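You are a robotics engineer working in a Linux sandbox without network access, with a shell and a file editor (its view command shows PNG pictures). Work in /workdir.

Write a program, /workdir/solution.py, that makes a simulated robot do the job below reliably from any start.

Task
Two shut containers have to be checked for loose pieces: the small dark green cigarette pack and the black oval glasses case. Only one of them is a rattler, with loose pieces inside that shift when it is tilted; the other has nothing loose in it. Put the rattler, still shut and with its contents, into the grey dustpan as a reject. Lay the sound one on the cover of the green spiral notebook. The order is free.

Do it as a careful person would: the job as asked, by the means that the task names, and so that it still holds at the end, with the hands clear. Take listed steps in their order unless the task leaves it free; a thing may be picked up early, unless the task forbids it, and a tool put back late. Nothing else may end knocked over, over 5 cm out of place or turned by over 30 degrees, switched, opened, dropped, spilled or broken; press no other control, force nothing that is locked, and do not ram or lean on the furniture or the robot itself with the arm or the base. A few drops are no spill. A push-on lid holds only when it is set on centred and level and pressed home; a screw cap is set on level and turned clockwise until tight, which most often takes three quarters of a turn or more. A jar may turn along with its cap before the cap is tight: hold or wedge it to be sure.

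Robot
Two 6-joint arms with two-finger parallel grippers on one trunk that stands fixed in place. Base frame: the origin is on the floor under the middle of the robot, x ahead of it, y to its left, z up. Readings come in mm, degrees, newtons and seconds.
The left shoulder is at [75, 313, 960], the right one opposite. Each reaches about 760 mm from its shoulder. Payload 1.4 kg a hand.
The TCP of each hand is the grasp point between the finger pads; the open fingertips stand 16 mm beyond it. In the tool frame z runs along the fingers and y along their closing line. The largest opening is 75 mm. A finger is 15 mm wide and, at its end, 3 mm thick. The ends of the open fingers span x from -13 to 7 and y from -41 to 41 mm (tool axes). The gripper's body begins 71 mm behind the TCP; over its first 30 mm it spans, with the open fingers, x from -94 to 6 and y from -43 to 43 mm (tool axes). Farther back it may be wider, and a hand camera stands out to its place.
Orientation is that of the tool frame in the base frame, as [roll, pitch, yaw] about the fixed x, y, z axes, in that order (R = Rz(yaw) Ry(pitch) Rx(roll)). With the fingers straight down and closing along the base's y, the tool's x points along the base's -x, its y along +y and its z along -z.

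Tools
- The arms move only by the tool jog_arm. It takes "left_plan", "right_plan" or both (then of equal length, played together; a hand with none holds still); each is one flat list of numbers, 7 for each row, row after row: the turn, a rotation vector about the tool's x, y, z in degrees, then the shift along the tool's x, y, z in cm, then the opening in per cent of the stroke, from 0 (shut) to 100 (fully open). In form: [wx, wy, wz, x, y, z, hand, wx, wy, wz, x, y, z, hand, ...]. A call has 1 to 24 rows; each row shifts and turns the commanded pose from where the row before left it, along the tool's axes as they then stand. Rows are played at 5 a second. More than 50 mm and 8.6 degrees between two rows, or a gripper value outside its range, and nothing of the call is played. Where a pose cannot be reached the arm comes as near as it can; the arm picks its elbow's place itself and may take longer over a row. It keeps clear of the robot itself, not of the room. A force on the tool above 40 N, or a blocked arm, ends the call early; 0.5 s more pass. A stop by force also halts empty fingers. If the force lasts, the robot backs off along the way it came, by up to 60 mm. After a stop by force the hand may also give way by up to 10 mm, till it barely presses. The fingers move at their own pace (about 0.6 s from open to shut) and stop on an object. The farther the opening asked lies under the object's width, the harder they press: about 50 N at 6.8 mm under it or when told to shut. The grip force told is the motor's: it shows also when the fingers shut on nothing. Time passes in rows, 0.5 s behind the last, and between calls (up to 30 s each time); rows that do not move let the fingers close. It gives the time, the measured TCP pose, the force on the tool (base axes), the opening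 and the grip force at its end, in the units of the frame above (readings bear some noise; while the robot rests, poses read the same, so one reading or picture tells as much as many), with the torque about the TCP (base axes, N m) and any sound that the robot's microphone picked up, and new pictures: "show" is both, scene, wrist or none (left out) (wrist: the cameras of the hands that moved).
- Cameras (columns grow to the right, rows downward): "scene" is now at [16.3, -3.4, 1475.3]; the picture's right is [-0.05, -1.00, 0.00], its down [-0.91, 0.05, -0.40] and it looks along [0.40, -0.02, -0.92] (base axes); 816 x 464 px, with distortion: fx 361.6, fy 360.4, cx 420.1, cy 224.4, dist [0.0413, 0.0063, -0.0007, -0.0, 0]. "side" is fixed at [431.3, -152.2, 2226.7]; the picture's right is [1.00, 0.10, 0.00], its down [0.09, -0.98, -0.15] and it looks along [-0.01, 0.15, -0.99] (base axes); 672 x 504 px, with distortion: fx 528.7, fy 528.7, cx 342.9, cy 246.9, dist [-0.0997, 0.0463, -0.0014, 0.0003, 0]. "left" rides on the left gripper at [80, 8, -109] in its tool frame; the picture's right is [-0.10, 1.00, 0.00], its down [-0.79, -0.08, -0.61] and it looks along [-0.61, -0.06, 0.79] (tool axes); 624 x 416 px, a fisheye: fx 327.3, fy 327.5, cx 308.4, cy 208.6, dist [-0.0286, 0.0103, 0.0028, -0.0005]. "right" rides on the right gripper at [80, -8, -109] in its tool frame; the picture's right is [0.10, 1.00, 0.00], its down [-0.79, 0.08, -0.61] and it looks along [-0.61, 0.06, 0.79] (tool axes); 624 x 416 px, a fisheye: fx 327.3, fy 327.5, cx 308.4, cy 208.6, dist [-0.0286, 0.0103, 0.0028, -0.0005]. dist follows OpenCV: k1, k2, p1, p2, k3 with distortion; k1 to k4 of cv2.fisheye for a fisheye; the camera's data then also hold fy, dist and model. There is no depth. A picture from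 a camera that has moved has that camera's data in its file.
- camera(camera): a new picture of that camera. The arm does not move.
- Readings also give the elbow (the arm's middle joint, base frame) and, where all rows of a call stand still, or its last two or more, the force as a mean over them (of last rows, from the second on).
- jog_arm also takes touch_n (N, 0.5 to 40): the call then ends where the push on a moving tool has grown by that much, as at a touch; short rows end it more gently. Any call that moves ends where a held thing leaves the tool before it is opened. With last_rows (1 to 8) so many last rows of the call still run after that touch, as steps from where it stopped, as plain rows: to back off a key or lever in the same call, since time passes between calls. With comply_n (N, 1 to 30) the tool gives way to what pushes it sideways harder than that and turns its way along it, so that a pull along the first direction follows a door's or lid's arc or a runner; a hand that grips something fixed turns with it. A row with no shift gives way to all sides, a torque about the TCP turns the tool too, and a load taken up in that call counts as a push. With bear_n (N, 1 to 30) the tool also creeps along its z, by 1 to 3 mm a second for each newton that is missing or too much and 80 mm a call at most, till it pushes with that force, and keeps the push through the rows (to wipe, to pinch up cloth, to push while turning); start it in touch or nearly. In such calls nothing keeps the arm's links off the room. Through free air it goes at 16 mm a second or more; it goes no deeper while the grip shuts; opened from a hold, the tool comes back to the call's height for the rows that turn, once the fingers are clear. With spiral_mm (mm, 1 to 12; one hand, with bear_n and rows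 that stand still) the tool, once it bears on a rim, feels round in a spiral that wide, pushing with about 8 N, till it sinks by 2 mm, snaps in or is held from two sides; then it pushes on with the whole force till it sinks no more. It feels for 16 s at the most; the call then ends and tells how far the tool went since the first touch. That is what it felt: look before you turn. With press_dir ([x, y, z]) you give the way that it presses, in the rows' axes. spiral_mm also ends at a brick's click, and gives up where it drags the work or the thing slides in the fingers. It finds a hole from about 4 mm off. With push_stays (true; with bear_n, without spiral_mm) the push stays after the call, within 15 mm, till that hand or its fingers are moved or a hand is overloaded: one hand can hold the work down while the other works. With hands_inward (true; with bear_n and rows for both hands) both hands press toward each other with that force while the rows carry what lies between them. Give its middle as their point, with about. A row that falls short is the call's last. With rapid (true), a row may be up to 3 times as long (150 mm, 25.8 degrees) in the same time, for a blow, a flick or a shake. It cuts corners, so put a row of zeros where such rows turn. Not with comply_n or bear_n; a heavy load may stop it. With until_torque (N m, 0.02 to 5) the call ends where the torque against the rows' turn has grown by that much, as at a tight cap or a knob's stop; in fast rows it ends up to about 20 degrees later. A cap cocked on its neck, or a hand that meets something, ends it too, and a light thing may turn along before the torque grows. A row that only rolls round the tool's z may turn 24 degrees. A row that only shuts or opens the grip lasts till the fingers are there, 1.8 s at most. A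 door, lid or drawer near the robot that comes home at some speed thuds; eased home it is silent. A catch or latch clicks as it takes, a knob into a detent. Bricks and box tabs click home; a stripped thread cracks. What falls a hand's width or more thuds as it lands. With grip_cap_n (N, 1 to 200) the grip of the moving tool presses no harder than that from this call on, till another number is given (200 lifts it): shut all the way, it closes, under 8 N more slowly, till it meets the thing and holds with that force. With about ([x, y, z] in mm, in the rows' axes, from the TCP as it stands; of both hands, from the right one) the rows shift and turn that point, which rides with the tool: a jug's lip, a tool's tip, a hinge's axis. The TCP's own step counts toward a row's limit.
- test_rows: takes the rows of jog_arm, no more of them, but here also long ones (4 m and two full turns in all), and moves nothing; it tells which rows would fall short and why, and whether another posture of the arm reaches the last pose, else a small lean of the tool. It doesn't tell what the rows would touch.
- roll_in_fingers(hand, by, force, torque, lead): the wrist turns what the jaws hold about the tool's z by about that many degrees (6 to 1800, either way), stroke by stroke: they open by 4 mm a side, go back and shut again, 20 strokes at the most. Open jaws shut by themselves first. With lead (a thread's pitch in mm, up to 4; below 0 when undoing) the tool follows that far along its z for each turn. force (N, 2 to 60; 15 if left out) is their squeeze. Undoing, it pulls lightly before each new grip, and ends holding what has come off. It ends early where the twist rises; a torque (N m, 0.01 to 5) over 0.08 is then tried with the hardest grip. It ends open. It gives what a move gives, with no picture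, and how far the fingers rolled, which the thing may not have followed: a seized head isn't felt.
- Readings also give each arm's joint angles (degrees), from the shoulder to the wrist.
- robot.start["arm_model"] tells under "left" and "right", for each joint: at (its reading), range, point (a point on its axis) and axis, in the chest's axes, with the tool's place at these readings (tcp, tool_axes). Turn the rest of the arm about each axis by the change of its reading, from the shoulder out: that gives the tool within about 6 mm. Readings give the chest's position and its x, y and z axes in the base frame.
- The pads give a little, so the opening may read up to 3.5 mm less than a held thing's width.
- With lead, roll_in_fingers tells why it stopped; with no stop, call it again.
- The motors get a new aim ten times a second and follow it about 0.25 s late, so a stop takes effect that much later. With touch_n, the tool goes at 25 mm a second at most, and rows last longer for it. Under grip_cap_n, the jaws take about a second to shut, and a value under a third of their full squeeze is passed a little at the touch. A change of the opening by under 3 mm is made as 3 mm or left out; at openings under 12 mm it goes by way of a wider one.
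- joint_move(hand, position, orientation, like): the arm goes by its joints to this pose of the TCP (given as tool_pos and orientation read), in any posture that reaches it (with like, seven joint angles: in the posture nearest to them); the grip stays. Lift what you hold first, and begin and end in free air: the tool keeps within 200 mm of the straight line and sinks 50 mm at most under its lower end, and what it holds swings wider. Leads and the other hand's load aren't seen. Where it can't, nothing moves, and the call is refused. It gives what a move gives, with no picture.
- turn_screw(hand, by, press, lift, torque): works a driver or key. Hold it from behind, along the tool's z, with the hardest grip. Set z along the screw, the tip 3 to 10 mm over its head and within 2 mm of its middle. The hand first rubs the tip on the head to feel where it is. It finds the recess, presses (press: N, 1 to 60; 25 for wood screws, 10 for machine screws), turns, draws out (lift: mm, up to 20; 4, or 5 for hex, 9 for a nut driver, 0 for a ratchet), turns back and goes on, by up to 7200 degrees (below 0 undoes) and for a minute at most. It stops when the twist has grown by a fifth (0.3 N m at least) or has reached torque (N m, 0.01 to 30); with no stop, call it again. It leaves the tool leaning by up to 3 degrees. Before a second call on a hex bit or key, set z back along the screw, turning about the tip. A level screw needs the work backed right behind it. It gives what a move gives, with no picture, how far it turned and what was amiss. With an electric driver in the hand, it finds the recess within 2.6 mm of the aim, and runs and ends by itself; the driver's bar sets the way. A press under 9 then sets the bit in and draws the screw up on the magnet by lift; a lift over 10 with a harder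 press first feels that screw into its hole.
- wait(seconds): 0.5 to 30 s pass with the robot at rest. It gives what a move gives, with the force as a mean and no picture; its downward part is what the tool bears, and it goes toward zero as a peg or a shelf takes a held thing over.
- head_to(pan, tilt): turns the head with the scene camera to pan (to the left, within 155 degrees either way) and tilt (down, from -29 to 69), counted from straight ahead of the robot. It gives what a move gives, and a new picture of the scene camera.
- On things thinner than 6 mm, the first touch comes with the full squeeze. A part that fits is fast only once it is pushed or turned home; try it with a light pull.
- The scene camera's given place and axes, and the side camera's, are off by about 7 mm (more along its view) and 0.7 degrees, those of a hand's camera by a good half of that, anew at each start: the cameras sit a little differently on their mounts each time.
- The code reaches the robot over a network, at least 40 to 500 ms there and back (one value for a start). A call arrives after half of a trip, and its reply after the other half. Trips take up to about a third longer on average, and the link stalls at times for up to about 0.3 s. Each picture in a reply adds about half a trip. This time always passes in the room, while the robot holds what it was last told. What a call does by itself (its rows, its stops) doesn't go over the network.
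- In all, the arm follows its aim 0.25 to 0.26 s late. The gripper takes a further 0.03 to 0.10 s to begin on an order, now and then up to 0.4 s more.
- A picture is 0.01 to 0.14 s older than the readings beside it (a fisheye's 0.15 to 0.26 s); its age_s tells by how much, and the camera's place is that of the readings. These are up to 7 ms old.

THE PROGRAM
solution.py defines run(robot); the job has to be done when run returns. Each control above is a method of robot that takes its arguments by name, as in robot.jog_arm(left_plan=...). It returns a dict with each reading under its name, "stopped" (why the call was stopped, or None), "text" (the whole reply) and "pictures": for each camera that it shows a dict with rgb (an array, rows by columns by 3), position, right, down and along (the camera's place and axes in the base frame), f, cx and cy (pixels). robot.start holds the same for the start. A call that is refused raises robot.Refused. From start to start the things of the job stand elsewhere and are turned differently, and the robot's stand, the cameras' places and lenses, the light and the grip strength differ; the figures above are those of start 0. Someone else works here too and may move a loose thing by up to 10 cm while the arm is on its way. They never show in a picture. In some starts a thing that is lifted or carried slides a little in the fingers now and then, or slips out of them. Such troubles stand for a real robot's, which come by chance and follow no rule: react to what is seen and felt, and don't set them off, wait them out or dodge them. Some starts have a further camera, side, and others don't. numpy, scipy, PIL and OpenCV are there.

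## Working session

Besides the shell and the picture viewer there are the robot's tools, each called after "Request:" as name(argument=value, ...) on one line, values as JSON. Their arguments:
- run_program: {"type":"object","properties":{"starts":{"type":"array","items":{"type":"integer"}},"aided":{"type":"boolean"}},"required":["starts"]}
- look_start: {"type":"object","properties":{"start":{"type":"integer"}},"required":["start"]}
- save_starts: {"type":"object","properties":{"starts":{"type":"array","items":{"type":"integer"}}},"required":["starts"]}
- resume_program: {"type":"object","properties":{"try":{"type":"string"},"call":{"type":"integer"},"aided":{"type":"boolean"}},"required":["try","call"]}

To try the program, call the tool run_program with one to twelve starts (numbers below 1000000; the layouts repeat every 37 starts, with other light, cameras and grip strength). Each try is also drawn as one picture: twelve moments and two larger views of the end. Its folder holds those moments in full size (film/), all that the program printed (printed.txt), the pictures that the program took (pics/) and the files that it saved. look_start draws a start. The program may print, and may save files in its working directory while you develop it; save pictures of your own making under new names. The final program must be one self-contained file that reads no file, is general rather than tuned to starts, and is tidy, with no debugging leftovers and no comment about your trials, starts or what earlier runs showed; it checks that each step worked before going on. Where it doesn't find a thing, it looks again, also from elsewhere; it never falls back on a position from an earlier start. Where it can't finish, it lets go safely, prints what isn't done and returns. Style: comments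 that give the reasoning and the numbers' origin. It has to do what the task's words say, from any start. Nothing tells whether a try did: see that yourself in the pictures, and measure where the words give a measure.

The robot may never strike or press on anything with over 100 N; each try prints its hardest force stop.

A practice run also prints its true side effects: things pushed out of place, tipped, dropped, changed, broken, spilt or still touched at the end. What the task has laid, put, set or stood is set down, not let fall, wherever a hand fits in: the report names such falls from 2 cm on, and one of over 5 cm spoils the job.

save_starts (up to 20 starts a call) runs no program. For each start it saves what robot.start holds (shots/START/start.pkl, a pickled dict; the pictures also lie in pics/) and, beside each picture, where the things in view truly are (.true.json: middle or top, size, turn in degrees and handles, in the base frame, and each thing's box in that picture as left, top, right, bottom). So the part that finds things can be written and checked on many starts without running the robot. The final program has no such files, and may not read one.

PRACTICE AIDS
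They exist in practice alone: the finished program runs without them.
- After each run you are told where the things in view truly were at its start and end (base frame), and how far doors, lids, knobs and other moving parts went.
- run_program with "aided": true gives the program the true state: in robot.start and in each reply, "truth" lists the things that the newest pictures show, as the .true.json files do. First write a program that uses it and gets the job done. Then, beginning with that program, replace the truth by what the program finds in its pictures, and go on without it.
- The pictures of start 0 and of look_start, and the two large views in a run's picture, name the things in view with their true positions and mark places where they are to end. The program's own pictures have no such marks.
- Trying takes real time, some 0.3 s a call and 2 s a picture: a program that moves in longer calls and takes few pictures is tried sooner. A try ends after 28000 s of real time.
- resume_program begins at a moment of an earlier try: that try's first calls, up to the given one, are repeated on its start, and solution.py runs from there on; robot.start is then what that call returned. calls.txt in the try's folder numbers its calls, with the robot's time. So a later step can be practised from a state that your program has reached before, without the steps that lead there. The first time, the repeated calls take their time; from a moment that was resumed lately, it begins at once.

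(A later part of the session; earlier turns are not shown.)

```bash
cd /workdir; cat src/d_arm.py src/e_plan.py
```

```text
# -------------------------------------------------------------------------------------- arms

class Trouble(Exception):
    """A step did not work. The job goes on from a fresh look."""


def facing(heading, lean, roll=0.0):
    """Axes of a hand that points down, leans toward `heading` and is then rolled.

    Without a roll its camera hangs on the underside, so it can lean 45 degrees at most at the desk.
    """
    return turn(2, heading) @ turn(1, np.pi - lean) @ turn(2, roll)


def hand_points(width):
    """Points all over a hand with that opening, in the tool's axes: the fingers' first."""
    fingers = [[x, side * (width / 2 + y), z] for side in (1, -1) for x, y, z in (
        (6, 2, 17), (-6, 2, 13), (7, 8, -12), (-25, 5, -12), (7, 16, -33), (7, 27, -55), (-50, 15, -55))]
    body = [[x, y, z] for x in range(-94, 7, 25) for y in (-43, 0, 43) for z in (-71, -101)]
    camera = [[x, y, z] for x in (68, 98) for y in (-22, 22) for z in (-102, -130)]
    wrist = [[x, y, -166] for x in (-80, -8) for y in (-36, 36)]
    return np.array(fingers + body + camera + wrist, float)


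OPEN_HAND = hand_points(75)


def headroom(tool):
    """How far a hand could sink before it meets the robot's own body.

    That is a wide plate which reaches to x = 165 and, with the margin that the robot keeps, z = 875.
    A steep ramp stands for its front face, so that paths climb over it smoothly.
    """
    x, _, z = apply(tool, OPEN_HAND).T
    return (z - 875 + 4 * np.maximum(x - 165, 0)).min()


def raised(tool):
    return shifted(tool, max(-headroom(tool), 0) * UP)


def in_steps(between, longest, widest):
    """The fewest poses along a path from between(0) to between(1) with steps that short, clear of the body."""
    for count in range(1, 100):
        path = [raised(between(part)) for part in np.linspace(0, 1, count + 1)]
        if all(np.linalg.norm(b[:3, 3] - a[:3, 3]) < longest
               and Rotation.from_matrix(a[:3, :3].T @ b[:3, :3]).magnitude() < widest for a, b in zip(path, path[1:])):
            break
    return path[1:]


class Reach:
    """Kinematics of one arm. Lengths and limits are those of robot.start['arm_model'].

    The joints are: swivel, shoulder, elbow, wrist pitch, wrist yaw and roll.
    """
    OFFSET, UPPER, FORE, BEND, WRIST = 20.0, 264.0, 252.3, rad(13.76), 74.0
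    TCP = np.array([44.0, 0.0, 166.3])      # from the last two joints, in the tool's axes
    # 5 degrees inside the limits. The elbow stays 18 degrees short of straight: nearer to it, the
    # joints' friction is reckoned as a force of over 40 N and stops the arm.
    LOW, HIGH = rad([-100, -83, 32, -83, -83, -113]), rad([100, 113, 170, 83, 83, 113])

    def __init__(self, side):
        self.side = side
        self.outward = 1 if side == 'left' else -1
        self.root = np.array([60.0, 300.0 * self.outward, 960.0])

    def links(self, q):
        """The places of shoulder, elbow, wrist and last joints, and the tool's pose."""
        swivel = turn(2, q[0])
        joints = [self.root + swivel[:, 0] * self.OFFSET]
        for length, pitch in ((self.UPPER, q[1]), (self.FORE, q[1] + q[2] - self.BEND), (self.WRIST, sum(q[1:4]))):
            joints.append(joints[-1] + swivel @ [np.sin(pitch), 0, np.cos(pitch)] * length)
        axes = swivel @ turn(1, sum(q[1:4])) @ turn(0, q[4]) @ turn(2, q[5])
        return joints, pose(joints[-1] + axes @ self.TCP, axes)

    def angles(self, tool):
        """Joint angles for a pose, elbow up. Out of reach, the elbow comes out straight."""
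        x, y, z = tool[:3, 3] - tool[:3, :3] @ self.TCP - self.root
        swivel = np.arctan2(y, x)
        axes = turn(2, -swivel) @ tool[:3, :3]
        pitch = np.arctan2(axes[0, 2], axes[2, 2]) % (2 * np.pi)
        out, up = np.hypot(x, y) - self.OFFSET - self.WRIST * np.sin(pitch), z - self.WRIST * np.cos(pitch)
        bend = np.arccos(np.clip((out ** 2 + up ** 2 - self.UPPER ** 2 - self.FORE ** 2)
                                 / (2 * self.UPPER * self.FORE), -1, 1))
        shoulder = np.arctan2(out, up) - np.arctan2(self.FORE * np.sin(bend), self.UPPER + self.FORE * np.cos(bend))
        elbow = bend + self.BEND
        return np.array([swivel, shoulder, elbow, pitch - shoulder - elbow,
                         -np.arcsin(np.clip(axes[1, 2], -1, 1)), np.arctan2(axes[1, 0], axes[1, 1])])

    def slack(self, tool):
        """How far the tightest joint is from its limit; below zero the pose is out of reach.

        Each 4 mm of headroom count as a degree.
        """
        q = self.angles(tool)
        slack = min((q - self.LOW).min(), (self.HIGH - q).min())
        return slack if slack < -0.1 else min(slack, rad(headroom(tool) / 4))

    def inward(self, place):
        """Level direction from a place toward the arm's root."""
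        return (self.root - place) * [1, 1, 0] / apart(self.root, place)

    def within_reach(self, tool):
        """The pose, drawn in as far as the elbow needs it and raised clear of the robot's body."""
        while self.angles(tool)[2] < self.LOW[2] and apart(tool[:3, 3], self.root) > 200:
            tool = shifted(tool, 2 * self.inward(tool[:3, 3]))
        return raised(tool)


class Arm(Reach):
    """One arm, with its last readings, its commanded pose and what its camera has taught it."""

    def __init__(self, robot, side):
        super().__init__(side)
        self.robot = robot
        self.readings = robot.start
        self.aim = self.tool            # the commanded pose, from which the rows count
        self.opening = 75.0             # as commanded
        self.load = None                # the kind of thing that is held,
        self.grip = None                # the tool's pose in that thing's frame,
        self.width = None               # the opening when it was gripped,
        self.source = None              # and the thing as it lay before
        self.sounds = 0                 # calls in which the microphone picked something up
        self.offset = np.zeros(3)       # from a place as the head sees it to the same in this arm's readings
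        self.mount, self.mount_quality = np.zeros(3), 0.0
        self.fit_camera()

    def read(self, name):
        return self.readings[f'{self.side}_{name}']

    @property
    def tool(self):
        return pose(self.read('tool_pos'), Rotation.from_euler('xyz', self.read('orientation'), degrees=True).as_matrix())

    def jog(self, path, **options):
        """One call of jog_arm through these poses, one to a row."""
        rows = []
        for target in path:
            step = np.linalg.inv(self.aim) @ target
            rows += [*Rotation.from_matrix(step[:3, :3]).as_rotvec(degrees=True), *step[:3, 3] / 10, self.opening / 0.75]
            self.aim = target
        try:
            self.readings = self.robot.jog_arm(**{f'{self.side}_plan': [float(v) for v in rows]}, **options)
        except self.robot.Refused as refusal:
            self.aim = self.tool
            raise Trouble(f'a move of the {self.side} arm was refused: {refusal}') from refusal
        heard = self.readings.get('heard')
        self.sounds += bool(heard) and 'thud' not in str(heard)     # a thud is something that fell

    def play(self, path, show=False, **options):
        """Go through these poses, and check that the arm got there and still has its load."""
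        for first in range(0, len(path), 24):
            if show and first + 24 >= len(path):
                options['show'] = 'wrist'
            self.jog(path[first:first + 24], **options)
            problem = self.readings['stopped']
            # A row that falls short ends the call too, but does not count as a stop.
            if not problem and ('out of reach' in self.readings['text']
                                or np.linalg.norm(self.tool[:3, 3] - self.aim[:3, 3]) > 50):
                problem = 'it did not get to where it was sent'
            if problem:         # the robot's own command is then back at about where the tool is
                self.aim = self.tool
            # Fingers without force are either on their way to shut, or have only eased for a moment.
            if self.load and (problem or self.read('grasp_force') < self.load.squeeze / 4):
                self.jog([self.aim] * 5, **options)
            if self.load and self.read('width') < 12:
                problem, self.load = f'the {self.load.name} is no longer in the fingers', None
            if problem:
                raise Trouble(f'{self.side} arm: {problem}')

    def line(self, aim, pace=20, rest=0, **options):
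        """Straight to a commanded pose, by `pace` mm and 6 degrees a row at most, then `rest` rows at rest."""
        start = self.aim
        shift = aim[:3, 3] - start[:3, 3]
        spin = Rotation.from_matrix(start[:3, :3].T @ aim[:3, :3]).as_rotvec()
        path = in_steps(lambda part: pose(start[:3, 3] + shift * part, start[:3, :3] @ Rotation.from_rotvec(
            spin * part).as_matrix()), pace, rad(6))
        self.play(path + [path[-1]] * rest, **options)

    def move(self, target, **options):
        """Straight to a nearby pose, counted from where the tool is.

        The soft arm trails its command by up to 15 mm. So the next step of an approach makes up for
        what the one before left over.
        """
        tool = self.tool
        self.line(self.within_reach(pose(self.aim[:3, 3] + target[:3, 3] - tool[:3, 3],
                                         target[:3, :3] @ tool[:3, :3].T @ self.aim[:3, :3])), **options)

    def rise(self, height, **options):
        """Straight up, drawing in where the arm is stretched out."""
        self.line(self.within_reach(shifted(self.aim, height * UP)), **options)

    def swing(self, *targets, rest=0, **options):
        """Long moves through free air, by the joints so that none meets its limit; slower with a load."""
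        def between(start, target, part):
            first, last = self.angles(start), self.angles(target)
            tool = self.links(first + (last - first) * part)[1]
            return shifted(tool, max(start[2, 3] + (target[2, 3] - start[2, 3]) * part - tool[2, 3], 0) * UP)

        path = [self.aim]
        for target in map(self.within_reach, targets):
            path += in_steps(partial(between, path[-1], target), *((50, rad(11)) if self.load else (70, rad(14))))
            path.append(path[-1])           # fast rows would cut the corner without this rest
        self.play(path[1:] + [path[-1]] * rest, rapid=True, **options)

    def park(self):
        """Fold the arm out to its side, high above the desk and out of the head's view of it."""
        self.opening = 75.0
        parked = self.links(rad([72 * self.outward, 10, 88, 80, 0, 0]))[1]
        if not np.allclose(self.aim, parked, atol=0.01):
            self.swing(parked)

    def learn_offset(self, change):
        self.offset = np.clip(self.offset + change, -45, 45)

    def fit_camera(self):
        """Keep the best fit of the open fingers; a dark background spoils some."""
        if self.read('width') > 73:
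            mount, quality = fit_mount(View(self.readings['pictures'][self.side]), self.tool)
            if quality > max(self.mount_quality, 0.6):
                self.mount, self.mount_quality = mount, quality

    def hide_in(self, view):
        """Mask this arm and its load in another camera's picture. Its links are about 110 mm thick."""
        joints, tool = self.links(self.angles(self.tool))
        cube = np.array([[x, y, z] for x in (-55, 55) for y in (-55, 55) for z in (-55, 55)])
        for a, b in zip(joints, joints[1:]):
            view.hide(np.vstack([a + cube, b + cube]), 2)
        view.hide(apply(tool, hand_points(self.read('width'))))
        if self.load:
            view.hide(apply(tool @ np.linalg.inv(self.grip), self.load.hull))

    def view(self):
        """The picture that came with the last move, with the hand masked."""
        self.fit_camera()
        view = View(self.readings['pictures'][self.side])
        view.place -= self.tool[:3, :3] @ self.mount
        hide_hand(view, self.tool, self.read('width'))
        return view
# ---------------------------------------------------------------------------------- planning
# Choices are weighed by costs. A cost of 1 is a small drawback, and infinity rules a choice out.

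TILT = rad(60)                          # loose things slide at 45 degrees at the latest
DEPTH = 18.5                            # height of the TCP over the foot of a thing that it grips
TIP = np.array([1.0, 0.0, 17.0])        # the end of the shut fingers, in the tool's axes


def gap(points, things):
    """The least room between these points and the things; below zero a point is inside one."""
    least = np.inf
    for thing in things:
        x, y, z = ((points - thing.place) @ turn(2, thing.yaw)).T
        for x0, x1, y0, y1, top in thing.kind.blocks:
            least = min(least, np.max([x0 - x, x - x1, y0 - y, y - y1, z - top], axis=0).min())
    return least


def footprint(thing):
    """Points along a container's outline; the case's round ends count as cut off by 5 mm."""
    x, y = np.array(thing.kind.size[:2]) / 2 - (5 if thing.kind is CASE else 0)
    return apply(thing.frame, along(rectangle(-x, x, y, 0), 25))


def margin(points, goal):
    """How far these points lie inside the goal's bed; below zero one sticks out."""
    x0, x1, half_width, _ = goal.kind.bed
    x, y, _ = apply(np.linalg.inv(goal.frame), points).T
    return np.min([x - x0, x1 - x, half_width - np.abs(y)])


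def strain(arm, thing, grip, things):
    """Cost of holding a thing where it lies.

    The head's places are off by about 20 mm, so 25 mm of room and 20 degrees in each joint should be spare.
    """
    tool = thing.frame @ grip
    slack = arm.slack(tool)
    if slack < 0:
        return np.inf
    higher = [other for other in things if other.place[2] + other.kind.size[2] > thing.place[2] + 3]
    room = gap(apply(tool, OPEN_HAND), higher)
    return np.inf if room < -3 else max(1 - slack / rad(20), 0) * 3 + max(1 - room / 25, 0) ** 2 * 6


def grips(kind):
    """Ways to hold a container across its width: (cost, the tool's pose in its frame).

    A lean of about 20 degrees lays more of the pads along the thing, which steadies it. Leaning farther
    adds reach, and so does holding it nearer to one end. The grip is deep, so that the thing can slide
    a long way before it falls: it leaves 2 mm under the tips.
    """
    return [(((lean - 20) / 18) ** 2 + max(lean - 35, 0) / 5 + (shift / 14) ** 2,
             pose(turn(2, end) @ [-shift, 0, DEPTH], facing(end, rad(lean))))
            for end in (0, np.pi) for lean in (0, 10, 20, 28, 35, 40, 45) for shift in kind.shifts]


def way_in(kind, grip):
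    """Where the fingers go down for a grip.

    The case and its strap leave them only 1 mm a side at the middle. So they go down 44 mm from it,
    where the strap is lower, and then glide along to the middle, which centres the case.
    """
    return pose([np.copysign(44, grip[0, 3]), 0, DEPTH + 2], grip[:3, :3]) if kind is CASE else grip


def holds_on(arm, thing, things):
    """The grips that this arm can take on a thing where it lies, with their costs."""
    found = [(cost + max(strain(arm, thing, tool, things) for tool in (grip, way_in(thing.kind, grip))), grip)
             for cost, grip in grips(thing.kind)]
    return [(cost, grip) for cost, grip in found if cost < np.inf]


def berths_on(goal, kind):
    """Places for a container on or in its goal: (cost, the container there), the best first."""
    x0, x1, half_width, height = goal.kind.bed
    found = []
    for yaw in goal.yaw + rad(np.arange(0, 360, 15)):
        outline = footprint(Thing(kind, np.zeros(3), yaw))
        for x in np.arange(-45, 46, 15) + (x0 + x1) / 2:
            for y in np.linspace(-0.7, 0.7, 11) * half_width:
                berth = Thing(kind, apply(goal.frame, [x, y, height]), yaw)
                room = margin(outline + berth.place, goal)
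                if room > (-8 if goal.kind is NOTEBOOK else 0):     # an end may overhang the cover, but not a wall
                    found.append((max(1 - room / 50, 0) ** 2 * 12 + np.hypot(x - (x0 + x1) / 2, y) / 60, berth))
    return sorted(found, key=lambda entry: entry[0])


def best_berth(arm, grip, berths, things):
    """The cheapest of these berths for a thing held with this grip: (cost, berth)."""
    best = np.inf, None
    for cost, berth in berths:
        if cost >= best[0]:
            break
        cost += strain(arm, berth, grip, things)
        if cost < best[0]:
            best = cost, berth
    return best


def bare_berths(view, ground, lifted, things):
    """Places on the bare desk for a container, each with the room that is left around it: a list for each turn.

    The floor is as grey as the desk, so only the area about `ground` counts, where things have lain.
    """
    cell = 5.0
    plan = Plan(view, MIDDLE, 460, cell)
    log, usable = view.sample(view.log, plan.pixels)
    light = view.sample(view.paint, plan.pixels)[0][..., LIGHT]

    def covered(thing, rim):
        inside = np.abs((plan.places - thing.place) @ turn(2, thing.yaw))[..., :2] < np.array(thing.kind.size[:2]) / 2 + rim
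        return inside.all(axis=2)

    # Edges of things are steeper than 4 % a cell; the arms' soft shadows are not.
    steep = np.hypot(*np.gradient(cv2.GaussianBlur(log, (0, 0), 0.8), axis=(0, 1))).max(axis=2) > 0.04
    bare = usable & (light > 0.5) & ~steep | covered(lifted, 25)        # the rim takes in its shadow and what it hides
    for thing in things:        # the dustpan's floor looks like the desk, too
        bare &= ~covered(thing, 0)
    room = cell * cv2.distanceTransform(np.uint8(bare), cv2.DIST_L2, 5)
    hull = cv2.convexHull(np.array(ground, np.float32)[:, :2].copy())
    spots = np.array([place for place, radius in zip(plan.places[20:-20:3, 20:-20:3].reshape(-1, 3), room[20:-20:3, 20:-20:3].flat)
                      if cv2.pointPolygonTest(hull, (float(place[0]), float(place[1])), True) > -0.8 * radius])
    found = []
    for yaw in rad(np.arange(0, 180, 15)):
        outline = footprint(Thing(lifted.kind, np.zeros(3), yaw))
        cells = np.round((spots.reshape(-1, 1, 3) + outline - plan.places[0, 0]) / cell).astype(int)
        found.append([(least, Thing(lifted.kind, spot, yaw))
                      for spot, least in zip(spots, room[cells[..., 0], cells[..., 1]].min(axis=1)) if least >= cell])
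    return found


def relay_berths(giver, taker, kind, choices, berths, things):
    """Of these places on the desk, those from which the taker can go on to one of the berths."""
    onward = [(cost + best_berth(taker, grip, berths, things)[0], grip) for cost, grip in grips(kind)]
    onward = sorted([(cost, grip) for cost, grip in onward if cost < np.inf], key=lambda entry: entry[0])[:16]

    def cramped(room):      # the open fingers stand out by up to 20 mm
        return max(1 - room / 30, 0) ** 2 * 10

    def far(place):         # a hand leans out easily from 380 to 520 mm
        return sum(max(abs(apart(place, arm.root) - 450) - 70, 0) for arm in (taker, giver)) / 40

    found = []
    for alike in choices:
        for room, berth in sorted(alike, key=lambda entry: cramped(entry[0]) + far(entry[1].place))[:18:2]:
            if gap(footprint(berth), things) > 8:
                cost = cramped(room) + min([np.inf] + [cost + strain(taker, berth, grip, things) for cost, grip in onward])
                found += [(cost, berth), (cost, replace(berth, yaw=berth.yaw + np.pi))]
    return found


def pushing_pose(arm, tip, roll, tilt):
    """The steepest pose in which the shut fingers, coming from the arm's root, reach this place.

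    Rolled on its side the hand can lean by 67 degrees before its body is as low as its tips. The
    fingers stand 44 mm off the wrist's axis, so turning them back toward it by 7 degrees adds reach.
    """
    for lean in rad(np.arange(25, 68, 2)):
        axes = tilt.T @ facing(bearing(tip - arm.root) - np.sign(roll) * rad(7), lean, roll)
        tool = pose(tip - axes @ TIP, axes)
        if arm.slack(tool) > (rad(10) if lean < rad(60) else 0):
            return tool
    return None


def pushed(starts, ways, friction):
    """How the pack moves when a fingertip is drawn from each start along its way, 2 mm at a step.

    Places, ways and turns are complex numbers in the frame that the pack has at first. It is slow
    pushing: the tip, 5 mm in radius, slides on the pack where the force would leave the cone of
    friction, and the desk resists a turn as if all the weight lay 40 mm from the middle.
    Returns the pack's places and turns after each step.
    """
    places, turns = [np.zeros_like(starts)], [np.ones_like(starts)]
    x, y = np.array(PACK.size[:2]) / 2
    for distance in range(2, 82, 2):
        tip, way = (starts + distance * ways - places[-1]) / turns[-1], ways / turns[-1]
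        contact = np.clip(tip.real, -x, x) + 1j * np.clip(tip.imag, -y, y)
        normal, lever = np.exp(1j * np.angle(contact - tip)), 1j * contact / 40
        sticking = way - lever * (way * lever.conj()).real / (1 + np.abs(lever) ** 2)
        force = normal * np.exp(1j * np.clip(np.angle(sticking / normal), -friction, friction))
        twist = (force * lever.conj()).real
        amount = np.maximum(5 - np.abs(contact - tip), 0) / np.maximum(((force + lever * twist) / normal).real, 0.3)
        places.append(places[-1] + turns[-1] * force * amount)
        turns.append(turns[-1] * np.exp(1j * twist * amount / 40))
    return np.array([places[1:], turns[1:]])


def best_stroke(arm, pack, things, tilt, chance):
    """A push with the shut fingers that brings the pack nearer: the tool's poses along it.

    The fingers slide on the pack's top, so they go down behind it, or as far behind as they reach.
    Each stroke is weighed with little and with much friction, and 4 mm off its aim to each side.
    """
    def in_room(point):
        return apply(pack.frame, [point.real, point.imag, 6])       # the tips keep 6 mm over the desk

    def remoteness(place, spin):
        """Beyond 540 mm a grip may not reach. Near the tips' limit it also helps to have the pack turned
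        by 30 degrees from the arm: they then reach a side whose push leads inward."""
        distance, askew = np.abs(place - root), np.arccos(np.abs(np.cos(np.angle((place - root) / spin))))
        return np.maximum(distance, 525) + 15 * np.abs(askew - rad(30)) * np.clip((distance - reach + 45) / 25, 0, 1)

    root = complex(*apply(np.linalg.inv(pack.frame), arm.root)[:2])
    reach = next(reach for reach in range(790, 0, -2) if pushing_pose(
        arm, in_room(root - reach * root / abs(root)), np.pi / 2, tilt) is not None)
    # The fingertips go down 13 mm from the pack's outline: their half width and the arm's error.
    ring = along(rectangle(-PACK.size[0] / 2 - 13, PACK.size[0] / 2 + 13, PACK.size[1] / 2 + 13, 0), 61)[1:] @ [1, 1j, 0]
    starts, ways = (grid.ravel() for grid in np.meshgrid(ring, np.exp(1j * rad(np.arange(0, 360, 15)))))
    places, turns = np.stack([pushed(starts + error, ways, friction)
                              for error in (4, -4, 4j, -4j) for friction in rad([10, 35])], axis=1)
    ends = starts + np.arange(2, 82, 2)[:, None] * ways
    gains = remoteness(0, 1) - remoteness(places, turns).mean(axis=0) - 0.03 * np.abs(ends - starts)
    gains *= chance.uniform(0.85, 1, len(starts))       # so a stroke that did nothing is not simply repeated
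    gains[np.maximum(np.abs(starts - root), np.abs(ends - root)) > reach] = 0
    for step, stroke in zip(*np.unravel_index(np.argsort(-gains, axis=None)[:600], gains.shape)):
        start, end = starts[stroke], ends[step, stroke]
        after = Thing(PACK, in_room(places[:, step, stroke].mean()), pack.yaw + np.angle(turns[:, step, stroke].mean()))
        if gains[step, stroke] < 1 or gap(footprint(after), things) < 5:
            continue
        # The fingers push with their straight edge, which is on the camera's side, if there is room for it.
        roll = np.copysign(np.pi / 2, (ways[stroke] / (start - root)).imag)
        for roll in (roll, -roll):
            path = [pushing_pose(arm, in_room(point), roll, tilt) for point in np.linspace(start, end, 3)]
            if all(tool is not None and gap(apply(tool, hand_points(0)), things) > 8 for tool in path):
                return path
    return None


def tilted(arm, spot, heading, angle):
    """The tool's pose with its load tilted lengthwise above a spot, as low as both stay clear."""
    axes = turn(2, heading) @ arm.grip[:3, :3] @ turn(1, angle)
    points = np.vstack([hand_points(arm.load.size[1]), apply(np.linalg.inv(arm.grip), arm.load.hull)])
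    return pose([*spot[:2], DESK + CARRY + 5 - (points @ axes[2]).min()], axes)


def tilting_poses(arm, spot):
    """Poses near a spot with the load level, tilted one way and tilted the other.

    The wrist can't tilt both ways in one place, so each pose has a place and a heading of its own.
    """
    steps = [np.array([x, y, 0]) for x in range(-150, 151, 50) for y in range(-150, 151, 50)]
    choices = []
    for angle in (0, TILT, -TILT):
        poses = [tilted(arm, spot, heading, angle) for heading in rad(np.arange(0, 360, 15))]
        choices.append([(np.linalg.norm(step) / 100, arm.angles(shifted(tool, step)), shifted(tool, step))
                        for tool in poses for step in steps if arm.slack(shifted(tool, step)) > rad(3 if angle else 10)])
    if not all(choices):
        raise Trouble(f'the {arm.side} arm has no room to tilt the {arm.load.name}')
    costs, angles = ([np.array([choice[k] for choice in some]) for some in choices] for k in (0, 1))
    # Each tilted pose should be near the level one in its joints, and that near the present pose.
    ways = [costs[k] + np.linalg.norm(angles[0][:, None] - angles[k], axis=2) for k in (1, 2)]
    total = costs[0] + sum(way.min(axis=1) for way in ways) + np.linalg.norm(angles[0] - arm.angles(arm.aim), axis=1) / 4
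    level = np.argmin(total)
    return choices[0][level][2], choices[1][ways[0][level].argmin()][2], choices[2][ways[1][level].argmin()][2]
```

```bash
cd /workdir; cat src/f_hand.py src/g_job.py
```

```text
# ---------------------------------------------------------------------------------- handling

SHIFT = 0.06        # N m; the least change of torque that stands out from the readings' noise of 0.02
SINK = 7.0          # a load that has slid this far toward the fingertips has used up half of its hold


def look_at(arm, thing, postures=()):
    """Find a thing in the picture that came with the arm's last move, as it is given or in another posture.

    Returns it, the hand's true tilt and, for the case, the side of its strap.
    """
    view, pivot = arm.view(), arm.tool[:3, 3]
    sighting = or_upset(find_from_hand(view, thing, pivot), postures,
                        lambda posture: find_from_hand(view, replace(thing, kind=posture), pivot))
    if rank(sighting) < 0.5:
        raise Trouble(f'the {arm.side} hand does not see the {thing.kind.name} where it was')
    found = sighting.thing
    if abs(wrap(found.yaw - thing.yaw)) > np.pi / 2:        # keep the same end in front
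        found = replace(found, yaw=found.yaw + np.pi)
    return found, sighting.tilt, strap_side(view, as_shown(found, sighting.tilt, pivot)) if found.kind is CASE else 0


def moved(a, b, distance, degrees):
    return apart(a.place, b.place) > distance or abs(wrap(2 * (a.yaw - b.yaw))) / 2 > rad(degrees)


def pull_in(arm, pack, things, postures, chance):
    """Draw the pack toward the robot with one stroke of the shut fingers."""
    # Look from above where the stroke would begin, or from as near to that as the arm gets.
    path = best_stroke(arm, pack, things, np.eye(3), chance) or [
        pose(pack.place, facing(bearing(pack.place - arm.root), rad(60), np.pi / 2))]
    arm.opening = 0
    arm.swing(shifted(path[0], 80 * UP), show=True)
    found, tilt, _ = look_at(arm, pack, postures)
    if moved(found, pack, 50, 25):
        raise Trouble('the pack has been moved')
    arm.learn_offset(found.place - pack.place)
    pack, things = found, [replace(thing, place=thing.place + found.place - pack.place) for thing in things]
    path = best_stroke(arm, pack, things, tilt, chance)
    if path is None:
        raise Trouble('the fingertips reach no side of the pack')
    # The hand may have to roll over first, which takes its camera underneath.
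    arm.swing(shifted(path[0], 80 * UP), shifted(path[0], 38 * UP), show=True)
    found = look_at(arm, pack)[0]
    if moved(found, pack, 15, 12):
        raise Trouble('the pack has been moved')
    path = [shifted(tool, found.place - pack.place) for tool in path]
    # Behind the pack the fingers come to rest on its far edge; the soft arm then presses with about 5 N.
    arm.move(path[0], pace=10)
    lag = np.clip(path[0][2, 3] - arm.tool[2, 3], -8, 8) + arm.aim[2, 3] - path[0][2, 3]
    for tool in path[1:]:
        arm.line(arm.within_reach(shifted(tool, lag * UP)), pace=10)
    arm.rise(CARRY + 40)


def close_in(arm, thing, grip, postures):
    """Bring the open fingers down around a container, looking on the way.

    Returns the container as it was last seen, and the pose that the tool should now have.
    """
    kind, tilt, strap = thing.kind, np.eye(3), 0

    def backed(distance):
        """That pose, drawn back along the fingers. Case and strap together are centred 5 mm off its axis."""
        tool = thing.frame @ shifted(grip, [0, 5 * np.sign(strap), 0])
        axes = tilt.T @ tool[:3, :3]
        return pose(tool[:3, 3] - distance * axes[:, 2], axes)

    def off(distance):
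        """How far the hand is from there: across the thing, and in height."""
        error = arm.tool[:3, 3] - backed(distance)[:3, 3]
        return abs(error @ thing.frame[:3, 1]), error[2]

    arm.opening = 75
    arm.swing(shifted(backed(110), backed(0)[:3, 0] * 15), show=True)
    found, tilt, strap = look_at(arm, thing, postures)
    if moved(found, thing, 60, 25):
        raise Trouble(f'the {kind.name} has been moved')
    arm.learn_offset(found.place - thing.place)
    thing = found
    if thing.kind.size != kind.size:        # it is to be tipped over, so the fingers stay near its top
        grip = pose(thing.kind.size[2] * UP, grip[:3, :3])
    if arm.slack(backed(0)) < -rad(3):
        raise Trouble(f'the {kind.name} is harder to reach than it seemed')
    # Someone may move it until the last moment, so look twice more; 28 mm back the tips are just above it.
    for distance in (60, 28):
        arm.move(backed(distance), rest=1, show=True)
        found, tilt, side = look_at(arm, thing)
        if moved(found, thing, 18, 12):
            raise Trouble(f'the {kind.name} has been moved')
        thing, strap = found, strap + side
    for _ in range(3):          # the less room the fingers have, the better they are centred
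        if off(28)[0] > (1.8 if kind is CASE else 4.5):
            arm.move(backed(28))
    arm.move(backed(0), pace=8)
    if off(0)[1] > 2.5:
        arm.move(backed(0))
    if off(0)[1] > 9:
        raise Trouble(f'the fingers did not get down beside the {kind.name}')
    return thing, backed(0)


def pick_up(arm, thing, grip, postures):
    """Grip a container and lift it. One that has fallen onto its side or end is only laid flat."""
    kind, entry = thing.kind, way_in(thing.kind, grip)
    thing, tool = close_in(arm, thing, entry, postures)
    if thing.kind.size != kind.size:
        # A finger meets it after 27 mm at most and takes it over its edge in 20 more, away from the desk's rim.
        across = thing.frame[:3, 1]
        arm.move(shifted(tool, np.copysign(55, across @ (MIDDLE - thing.place)) * across), pace=8)
        arm.rise(CARRY)
        raise Trouble(f'the {kind.name} had to be laid flat first')
    if entry is not grip:
        tool = shifted(tool, thing.frame[:3, :3] @ (grip - entry)[:3, 3])
        arm.move(tool, pace=8)
        if abs(arm.tool[2, 3] - tool[2, 3]) > 3:
            arm.move(tool)
    arm.opening = 0
    arm.play([arm.aim] * 3, grip_cap_n=kind.squeeze)
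    if not kind.widths[0] < arm.read('width') < kind.widths[1]:
        raise Trouble(f'the fingers did not get a square hold on the {kind.name}')
    arm.load, arm.source = thing.kind, thing
    arm.grip, arm.width = np.linalg.inv(thing.frame) @ arm.tool, arm.read('width')
    arm.rise(CARRY + 15, pace=25)


def has_slid(arm):
    """Find the level load in the last picture, note where it now sits and tell if it needs a new grip."""
    view, tool = arm.view(), arm.tool
    frame = tool @ np.linalg.inv(arm.grip)
    guesses = [Thing(arm.load, apply(frame, step), bearing(frame[:3, 0]))
               for step in ([0, 0, 0], [0, 0, -8], [10, 0, -3], [-10, 0, -3])]
    sighting = max((refine(view, guess, tool[:3, 3], (12, 8, 5, 3, 3)) for guess in guesses), key=rank)
    if rank(sighting) > 0.45:
        arm.grip = pose(apply(np.linalg.inv(sighting.thing.frame), tool[:3, 3]), arm.grip[:3, :3])
    rolled = arm.read('width') < arm.width - 3      # the case's oval section narrows as it rolls or sinks
    return rolled or arm.grip[2, 3] > DEPTH + 3 + SINK or abs(arm.grip[0, 3]) > arm.load.size[0] / 2 - 12


class Check:
    """What tilting has shown of one container; it is kept over several grips.

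    Loose pieces may be heard. They also stay at the end that was down last, which shows in the
    torque about the fingers' closing line once the container is level again.
    """

    def __init__(self):
        self.shifts = []        # that torque's change, for each time that both ends were down
        self.sounds = 0

    @property
    def signs(self):
        """Above 1 the container rattles. A single sound may come from elsewhere."""
        return max(abs(np.mean(self.shifts or [0])) / SHIFT, self.sounds / 1.5)

    @property
    def done(self):
        """A quiet container needs one round, and one that shows any sign gets five."""
        return len(self.shifts) >= (1 if self.signs < 0.5 else 5)

    def tilt(self, arm, spot):
        """Tilt the load to each end in turn, until the check is done or the load needs a new grip."""
        level, *ends = tilting_poses(arm, spot)
        # Friction adds 0.03 N m against each joint's last motion, so they all come to rest from the same side.
        beside = arm.links(arm.angles(level) + rad([3, -5, 4, 4, 4, 4]))[1]
        arm.swing(level, show=True)
        while not self.done:
            arm.sounds, torques = 0, []
            for end in ends:
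                if has_slid(arm):
                    return
                arm.swing(end, beside, level, rest=1, show=True)
                torques.append(np.dot(arm.read('moment'), arm.tool[:3, 1]))
            self.shifts.append(torques[0] - torques[1])
            self.sounds += arm.sounds
        print(f'Tilted the {arm.load.name}:', 'it rattles.' if self.signs > 1 else 'nothing was heard or felt.')


def lower(arm, berth):
    """Lower the load onto a berth until the arm stalls, and ease the push again.

    The force reading is mostly friction, but a touch shows plainly as a hand that sinks by less than
    half of what it is told. A load that has turned in the fingers touches early, with one end; a
    further step lays it flat. Returns how far above the berth's height the load has come to rest.
    """
    target = berth.frame @ arm.grip
    if arm.tool[2, 3] > target[2, 3] + 35:
        arm.move(shifted(target, 22 * UP))
    heights, lag = [arm.tool[2, 3] - target[2, 3]], arm.aim[:3, 3] - arm.tool[:3, 3]
    while heights[-1] > -35 and len(heights) < 15:
        if len(heights) == 1 or heights[-2] - heights[-1] > 6.5:        # still in free air, so steer
            lag = arm.aim[:3, 3] - arm.tool[:3, 3]
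            arm.move(shifted(target, (heights[-1] - 9) * UP))
        else:
            arm.rise(-9)
        heights.append(arm.tool[2, 3] - target[2, 3])
        steps = 2 if heights[-1] < 12 else 3
        if len(heights) > steps and heights[-1 - steps] - heights[-1] < 4.5 * steps:
            arm.line(pose(arm.tool[:3, 3] + lag - 2 * UP, arm.aim[:3, :3]))
            return heights[-1]
    raise Trouble(f'nothing bears the {berth.kind.name} at its place')


def let_go(arm):
    arm.opening, arm.load = 75, None
    arm.play([arm.aim] * 2)
    arm.rise(CARRY + 20)
# --------------------------------------------------------------------------------------- job

class Job:
    """Each round starts from a fresh look at the desk and does the next thing that is missing."""

    def __init__(self, robot):
        self.robot = robot
        self.arms = Arm(robot, 'left'), Arm(robot, 'right')
        self.things = {}        # as the head last saw them
        self.ground = []        # places where things have lain
        self.overview = None    # the head's last picture with nothing in the way,
        self.first_view = None  # and its first
        self.postures = {}      # other faces on which a container may lie since it was last touched
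        self.known_berths = {}  # by container and goal, for as long as the things lie as they do
        self.moves = {CASE: 0, PACK: 0}
        self.checks = {CASE: Check(), PACK: Check()}
        self.laid = set()       # the containers that were set down at their goals, and did not fall there
        self.misses = 0         # rounds in a row that ended in trouble
        self.chance = np.random.default_rng(0)

    def goal_of(self, kind):
        """Exactly one container rattles. Pieces that fit in the pack may be too light to hear or feel,
        so it is the rattler unless the case shows signs, and the stronger ones."""
        rattler = CASE if self.checks[CASE].signs > max(self.checks[PACK].signs, 1) else PACK
        return DUSTPAN if kind is rattler else NOTEBOOK

    def views(self):
        """Pictures of the desk from ever other sides, each with its shift against the head's places."""
        for pan, tilt in ((5, 55), (30, 48), (-25, 52)):
            yield View(self.robot.head_to(pan=pan, tilt=tilt)['pictures']['scene']), np.zeros(3)
        for arm in self.arms:       # leaning by 38 degrees, a hand has its camera look straight down
            arm.swing(pose([520, 200 * arm.outward, DESK + 280], facing(0, rad(38))), show=True)
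            view = arm.view()
            arm.park()
            yield view, arm.offset

    def survey(self):
        """Find all four things, with both arms out of the way."""
        for arm in self.arms:
            arm.park()
        best, self.overview = {}, None
        for count, (view, offset) in enumerate(self.views()):
            self.overview, self.first_view = self.overview or view, self.first_view or view
            for kind in (PACK, CASE, NOTEBOOK, DUSTPAN):
                if kind not in best or rank(best[kind][0]) < 0.7:
                    sighting = find_from_afar(view, kind, MIDDLE + offset, RANGE)
                    if not count:       # without its label or its usual outline, it could be taken for clutter
                        sighting = or_upset(sighting, self.postures.get(kind, ()), lambda posture: find_from_afar(
                            view.changed_since(self.first_view), posture, MIDDLE, RANGE))
                    if kind not in best or rank(sighting) > rank(best[kind][0]):
                        best[kind] = sighting, view.place, offset
            # A thing in the clear ranks above 0.8, against a dark ground about 0.6, and clutter below 0.5.
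            if all(rank(sighting) >= (0.7 if count < 2 else 0.55) for sighting, _, _ in best.values()):
                break
        for kind, (sighting, _, _) in best.items():
            if rank(sighting) < 0.5:
                raise Trouble(f'the {kind.name} was not found')
        self.things = {kind: Thing(kind, sighting.thing.place - offset, sighting.thing.yaw)
                       for kind, (sighting, _, offset) in best.items()}
        for kind in (PACK, CASE):       # what lies on a goal is higher than the desk, and so nearer to the eye
            thing, eye = self.things[kind], best[kind][1]
            for goal in (NOTEBOOK, DUSTPAN):
                raised = thing.place + (eye - thing.place) * goal.bed[3] / (eye[2] - DESK)
                if margin([raised], self.things[goal]) > 0:
                    self.things[kind] = replace(thing, place=raised)
        self.ground += [thing.place for thing in self.things.values()]
        self.ground += list(apply(self.things[NOTEBOOK].frame, rectangle(-90, 90, 60, 0)))

    def goals_have_moved(self, arm):
        """Look past the working arm at the notebook and the dustpan, and note any new place."""
        view = View(self.robot.camera(camera='scene')['pictures']['scene'])
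        arm.hide_in(view)
        changed = False
        for kind in (NOTEBOOK, DUSTPAN):
            old = self.things[kind]
            there = refine(view, old)
            if there.seen > 0.3 and there.quality > 0.75 and not moved(there.thing, old, 12, 6):
                continue
            new = find_from_afar(view, kind, old.place, 130)
            if new.seen > 0.3 and new.quality > max(0.7, there.quality) and moved(new.thing, old, 12, 6):
                self.things[kind], changed = new.thing, True
        if changed:
            self.known_berths.clear()
        return changed

    def missing(self):
        """The containers that are not yet checked and at their goals. The head's places of two things
        in one picture agree within about 10 mm, so that much more may seem to stick out than was planned."""
        return [kind for kind in (CASE, PACK) if not self.checks[kind].done or kind not in self.laid
                or margin(footprint(self.things[kind]), self.things[self.goal_of(kind)]) < -18]

    def nearest_arm(self, thing):
        return min(self.arms, key=lambda arm: apart(arm.root, thing.place))

    def seen_by(self, arm, kind):
        """A thing, and the list of the others, in an arm's own readings."""
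        things = {key: replace(thing, place=thing.place + arm.offset) for key, thing in self.things.items()}
        return things.pop(kind), list(things.values())

    def berths(self, arm, kind):
        """Where a container may be taken, in this arm's readings: to its goal, or to the desk, where
        the arm that is nearest to that goal takes it with a new grip. Each such stop costs more."""
        goal = self.things[self.goal_of(kind)]
        if (kind, goal) not in self.known_berths:       # they take a second to work out, while a load may slide
            giver, taker = self.nearest_arm(self.things[kind]), self.nearest_arm(goal)
            others = [thing for key, thing in self.things.items() if key is not kind]
            direct, choices = berths_on(goal, kind), bare_berths(self.overview, self.ground, self.things[kind], others)
            relays = relay_berths(giver, taker, kind, choices, direct, others)
            relays = [(cost + 2 + 2 * self.moves[kind], berth) for cost, berth in relays]
            self.known_berths[kind, goal] = sorted(direct + relays, key=lambda entry: entry[0])
        return [(cost, replace(berth, place=berth.place + arm.offset)) for cost, berth in self.known_berths[kind, goal]]

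    def plan(self, kind):
        """The arm, grip and berth for a container's next move. After trouble, chance brings in other grips."""
        plans = []
        for arm in self.arms:
            thing, others = self.seen_by(arm, kind)
            holds = holds_on(arm, thing, others)
            berths = self.berths(arm, kind) if holds else []
            for cost, grip in holds:
                onward, berth = best_berth(arm, grip, berths, others)
                if berth:
                    plans.append((cost + onward + self.chance.uniform(0, 2 * max(self.misses - 1, 0)), arm, grip, berth))
        if not plans:
            raise Trouble(f'no arm can take the {kind.name} to the {self.goal_of(kind).name}')
        return min(plans, key=lambda plan: plan[0])[1:]

    def bring(self, kind):
        """Pick a container up, check it if that is still to do, and set it down at or nearer to its goal."""
        arm, grip, berth = self.plan(kind)
        before = arm.offset
        self.laid.discard(kind)
        postures, self.postures[kind] = self.postures.get(kind, ()), UPSET[kind]
        pick_up(arm, self.seen_by(arm, kind)[0], grip, postures)
        if not self.checks[kind].done:      # near the berth is well inside the desk's edges, should it fall
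            self.checks[kind].tilt(arm, 0.3 * arm.source.place + 0.7 * (berth.place + arm.offset - before))
        for _ in range(4):
            _, berth = best_berth(arm, arm.grip, self.berths(arm, kind), self.seen_by(arm, kind)[1])
            if berth is None:
                raise Trouble(f'the {kind.name} is not held so that it could be set down at its goal')
            arm.swing(shifted(berth.frame @ arm.grip, CARRY * UP), show=True)
            has_slid(arm)
            if self.goals_have_moved(arm):
                continue
            arm.move(shifted(berth.frame @ arm.grip, 22 * UP))
            if not self.goals_have_moved(arm):
                break
            arm.rise(CARRY - 10)
        else:
            raise Trouble(f'the goal of the {kind.name} does not stay in one place')
        if lower(arm, berth) > 22:      # the arm's own error in height is 12 mm at most
            raise Trouble(f'something is under the {kind.name}')
        let_go(arm)
        self.laid.add(kind)
        self.postures[kind] = () if arm.source.kind is kind else UPSET[kind]
        self.moves[kind] += 1

    def advance(self):
        """Do the next step. A pack beyond a good grip's reach is drawn in first: the low hand needs the room
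        that the case would take up on the notebook."""
        missing = self.missing()
        if PACK in missing:
            arm = self.nearest_arm(self.things[PACK])
            pack, others = self.seen_by(arm, PACK)
            if apart(pack.place, arm.root) > 540 and not any(cost < 3.5 for cost, _ in holds_on(arm, pack, others)):
                return pull_in(arm, pack, others, self.postures.get(PACK, ()), self.chance)
        return self.bring(missing[0])

    def recover(self):
        """Leave both hands empty and above everything. A load goes back to where it came from."""
        for arm in self.arms:
            for attempt in range(4):
                try:
                    if arm.load:
                        if attempt < 2:
                            arm.rise(max(DESK + CARRY + 30 - arm.tool[2, 3], 0))
                            arm.swing(shifted(arm.source.frame @ arm.grip, CARRY * UP))
                        else:       # the way back is barred, so it goes down where it is
                            frame = arm.tool @ np.linalg.inv(arm.grip)
                            arm.source = Thing(arm.load, np.array([*frame[:2, 3], DESK]), bearing(frame[:3, 0]))
                        lower(arm, arm.source)
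                        let_go(arm)
                    if arm.tool[2, 3] < DESK + CARRY + 20:
                        if arm.opening == 0 and arm.read('width') > 3:      # something is between the fingers
                            arm.opening = min(arm.read('width') + 10, 75)
                            arm.play([arm.aim] * 2)
                        arm.rise(DESK + CARRY + 45 - arm.tool[2, 3])
                    break
                except Trouble as trouble:
                    print(f'While clearing the {arm.side} hand: {trouble}.')

    def work(self):
        """A job without trouble takes 3 to 8 rounds; give up after 30, or after 10 bad ones in a row."""
        for rounds_left in range(30, -1, -1):
            try:
                self.survey()
                if not self.missing():
                    print('Done:', ' and '.join(f'the {kind.name} lies {"in" if self.goal_of(kind) is DUSTPAN else "on"} '
                                                f'the {self.goal_of(kind).name}' for kind in (CASE, PACK)) + '.')
                    return
                if not rounds_left:
                    break
                self.advance()
                self.misses = 0
            except Trouble as trouble:
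                print(f'Looking again: {trouble}.')
                self.recover()
                self.misses += 1
                if self.misses == 10:
                    break
        for kind in self.missing() if self.things else (CASE, PACK):
            print(f'Not done: the {kind.name} is not', 'set down at its goal.' if self.checks[kind].done else 'checked and sorted.')


def run(robot):
    Job(robot).work()
```

```bash
cd /workdir; cat dev/tail.py dev/e21.py dev/build.sh dev/tr.sh; ls runs/038*; cat runs/038_start17/printed.txt; cat runs/038_start12/printed.txt
```

```text
# ---- development logging (not part of the final program)
import pickle as _pickle, time as _time
_LOG = []
def _say(*a):
    with open('trace.txt', 'a') as f: print(*a, file=f)
def _n(v, d=0): return '[' + ' '.join('%.*f' % (d, x) for x in np.ravel(v)) + ']'
def _th(t): return '%s %s %.0f' % (t.kind.name.split()[-1], _n(t.place), np.degrees(wrap(t.yaw)))
_PH = ['']; _CUR = ['']
class _Robot:
    def __init__(s, r): s.r = r; s.start = r.start; s.Refused = r.Refused; s.n = 0; _LOG.append(dict(call='start', r=r.start, ph='', n=0))
    def __getattr__(s, name):
        def call(**k):
            s.n += 1; r = getattr(s.r, name)(**k); _LOG.append(dict(call=name, k=k, r=r, ph=_PH[-1], n=s.n)); _Robot.last = s.n; return r
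        return call
def _truth():
    for e in _LOG[::-1]:
        if e['r'].get('pictures'): return {t['name']: t for t in e['r'].get('truth') or []}
def _wrap(name, after=None, owner=None):
    f = getattr(owner, name) if owner else globals()[name]
    def g(*a, **k):
        for x in a:
            if isinstance(x, Thing) and not after: _CUR[0] = x.kind.name
        if not after: _PH.append(name); _say('==', name, *[_th(x) for x in a if isinstance(x, Thing)])
        try: out = f(*a, **k)
        except Trouble as t:
            if not after: _say('!!', name, t)
            raise
        finally:
            if not after: _PH.pop()
        if after: after(out, *a, **k)
        elif isinstance(out, float): _say('  ->', round(out, 2))
        return out
    setattr(owner, name, g) if owner else globals().__setitem__(name, g)
def _sight(s, view, *a, **k):
    t = _truth().get(s.thing.kind.name); _LOG[-1].setdefault('sight', []).append((s.thing.kind.name, s.thing.place, s.thing.yaw, s.tilt, s.seen, s.quality))
    _say('   see', _th(s.thing), '' if s.thing.kind in (PACK, CASE, NOTEBOOK, DUSTPAN) else 'UPSET%d' % s.thing.kind.size[2], 'q%.2f s%.2f' % (s.quality, s.seen), _n(Rotation.from_matrix(s.tilt).as_rotvec(degrees=True)[:2], 1), 'TRUE %s %s t%s' % (_n(t['centre']), t['yaw'], t['tilt']) if t else '')
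_play = Arm.play
def _logged(a, path, *x, **k):
    try: _play(a, path, *x, **k)
    finally:
        r = a.readings; _LOG[-1].update(side=a.side, aim=a.aim, load=a.load and a.load.name, grip=a.grip, mount=a.mount, offset=a.offset)
        _say('%d %s t%.1f n%d at%s err%s e%.0f F%s w%.1f g%.0f' % (_Robot.last, a.side[0], r['time_s'], len(path), _n(a.tool[:3, 3]), _n(a.tool[:3, 3] - a.aim[:3, 3]), a.read('joint angles')[3], _n(a.read('contact_force')), a.read('width'), a.read('grasp_force')), (lambda t: 'T%s t%s' % (_n(t['centre']), t['tilt']) if t else '')(_tr(_CUR[0])), r.get('heard') or '', (r['stopped'] or '')[:150])
Arm.play = _logged
for _f in ('find_from_afar', 'find_from_hand'): _wrap(_f, _sight)
for _f in ('pull_in', 'pick_up', 'lower'): _wrap(_f)
for _f in ('survey', 'recover'): _wrap(_f, None, Job)
def _tr(name):
    for e in _LOG[::-1]:
        for t in e['r'].get('truth') or []:
            if t['name'] == name: return t
def _sunk(out, arm):
    t = _tr(arm.load.name)
    _say('   held', _n(arm.grip[:3, 3], 1), out, 'TRUE dz %.0f t%s' % (arm.tool[2, 3] - t['centre'][2] + arm.load.size[2] / 2, t['tilt']) if t else '')
_wrap('has_slid', _sunk)
_wrap('strap_side', lambda out, *a: _say('   strap %.2f' % out))
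_wrap('tilt', lambda out, c, *a: _say('   check', _n(c.shifts, 3), c.sounds, c.done), Check)
_wrap('goals_have_moved', lambda out, j, a: _say('   goals moved', out), Job)
_wrap('plan', lambda out, j, k: _say('   plan', out[0].side, 'lean %.0f shift %.0f' % (np.degrees(np.arccos(-out[1][2, 2])), np.hypot(*out[1][:2, 3])), _th(out[2])), Job)
_run = run
def run(robot):
    try: _run(_Robot(robot))
    finally: _pickle.dump(_LOG, open('log.pkl', 'wb'))


_MODE=[None]
def run(robot):
    robot=_Robot(robot)
    try:
        J=Job(robot); arm=J.arms[0]; J.survey(); p=J.things[PACK].place
        mode='end' if p[1]>330 and p[0]<600 else 'side' if p[0]>650 else 'case'
        K=CASE if mode=='case' else PACK; _say('MODE',mode)
        t,oth=J.seen_by(arm,K)
        spot=np.array([480,400,0.])
        if mode=='end':
            g=min([x for x in holds_on(arm,t,oth) if abs(x[1][2,2]+np.cos(rad(45)))<.01 and abs(x[1][0,3])>10],key=lambda x:x[0])[1]
            pick_up(arm,t,g,())
            T=pose([330,440,DESK+85],facing(rad(20),rad(-45)))
            for x in range(330,500,10):
                T=pose([x,470,DESK+75],facing(rad(60),rad(-45)))
                if arm.slack(T)>0 and x>=400: break
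            _say('slack',arm.slack(T),T[:3,3])
            arm.swing(pose([450,450,DESK+160],facing(0,0)),shifted(T,30*UP)); arm.load=None; arm.line(shifted(T,-16*UP),pace=6); arm.opening=75; arm.play([arm.aim]*3); arm.rise(90)
        else:
            pick_up(arm,t,min(holds_on(arm,t,oth),key=lambda x:x[0])[1],())
            best=None
            for h in range(0,360,15):
              for roll in (88,-88):
                ax=turn(2,rad(h))@turn(0,rad(roll))@arm.grip[:3,:3]
                T=pose([560,450,DESK+12-(OPEN_HAND@ax[2]).min()],ax)
                if best is None or arm.slack(T)>arm.slack(best): best=T
            T=best; _say('slack',arm.slack(T),T[:3,3])
            arm.swing(pose([520,420,DESK+170],facing(0,rad(20))),shifted(T,90*UP),T); arm.load=None; arm.opening=arm.read('width')+4; arm.play([arm.aim]*2)
            arm.play([shifted(arm.aim,-70*T[:3,2])]*3,rapid=True); arm.rise(130)
        J.postures[K]=UPSET[K]; J.checks[CASE].shifts=[0]; J.checks[PACK].shifts=[0]; J.missing=lambda:[K] if not J.moves[K] else []
        J.work()
    except Trouble as e: _say('TROUBLE',e)
    finally: _pickle.dump(_LOG, open('log.pkl', 'wb'))
#!/bin/sh
cd /workdir
python - "$@" <<'P'
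import glob,sys
s='\n\n'.join(open(f).read().strip('\n')+'\n' for f in sorted(glob.glob('src/*.py')))
for f in sys.argv[1:]: s+=open(f).read()
open('solution.py','w').write(s)
P
python -c "import solution"
#!/bin/sh
# tr.sh RUN FROM TO : trace lines
grep -v "see notebook\|see dustpan" runs/$1/trace.txt | cut -c1-${4:-140} | awk -v a=$2 -v b=$3 '$1 ~ /^[0-9]+$/ {n=$1} n>=a && n<=b'
runs/038_start12:
calls.txt
film
film.png
log.pkl
pics
printed.txt
solution.py
trace.txt

runs/038_start17:
calls.txt
film
film.png
log.pkl
pics
printed.txt
solution.py
trace.txt

runs/038_start5:
calls.txt
film
film.png
log.pkl
pics
printed.txt
solution.py
trace.txt
Looking again: the pack has been moved.
Looking again: the right hand does not see the cigarette pack where it was.
Looking again: the pack has been moved.
Looking again: the pack has been moved.
Looking again: the right hand does not see the cigarette pack where it was.
Looking again: the pack has been moved.
Looking again: the right hand does not see the cigarette pack where it was.
Looking again: the right hand does not see the cigarette pack where it was.
Looking again: the pack has been moved.
Looking again: the pack has been moved.
Not done: the cigarette pack is not set down at its goal.
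```

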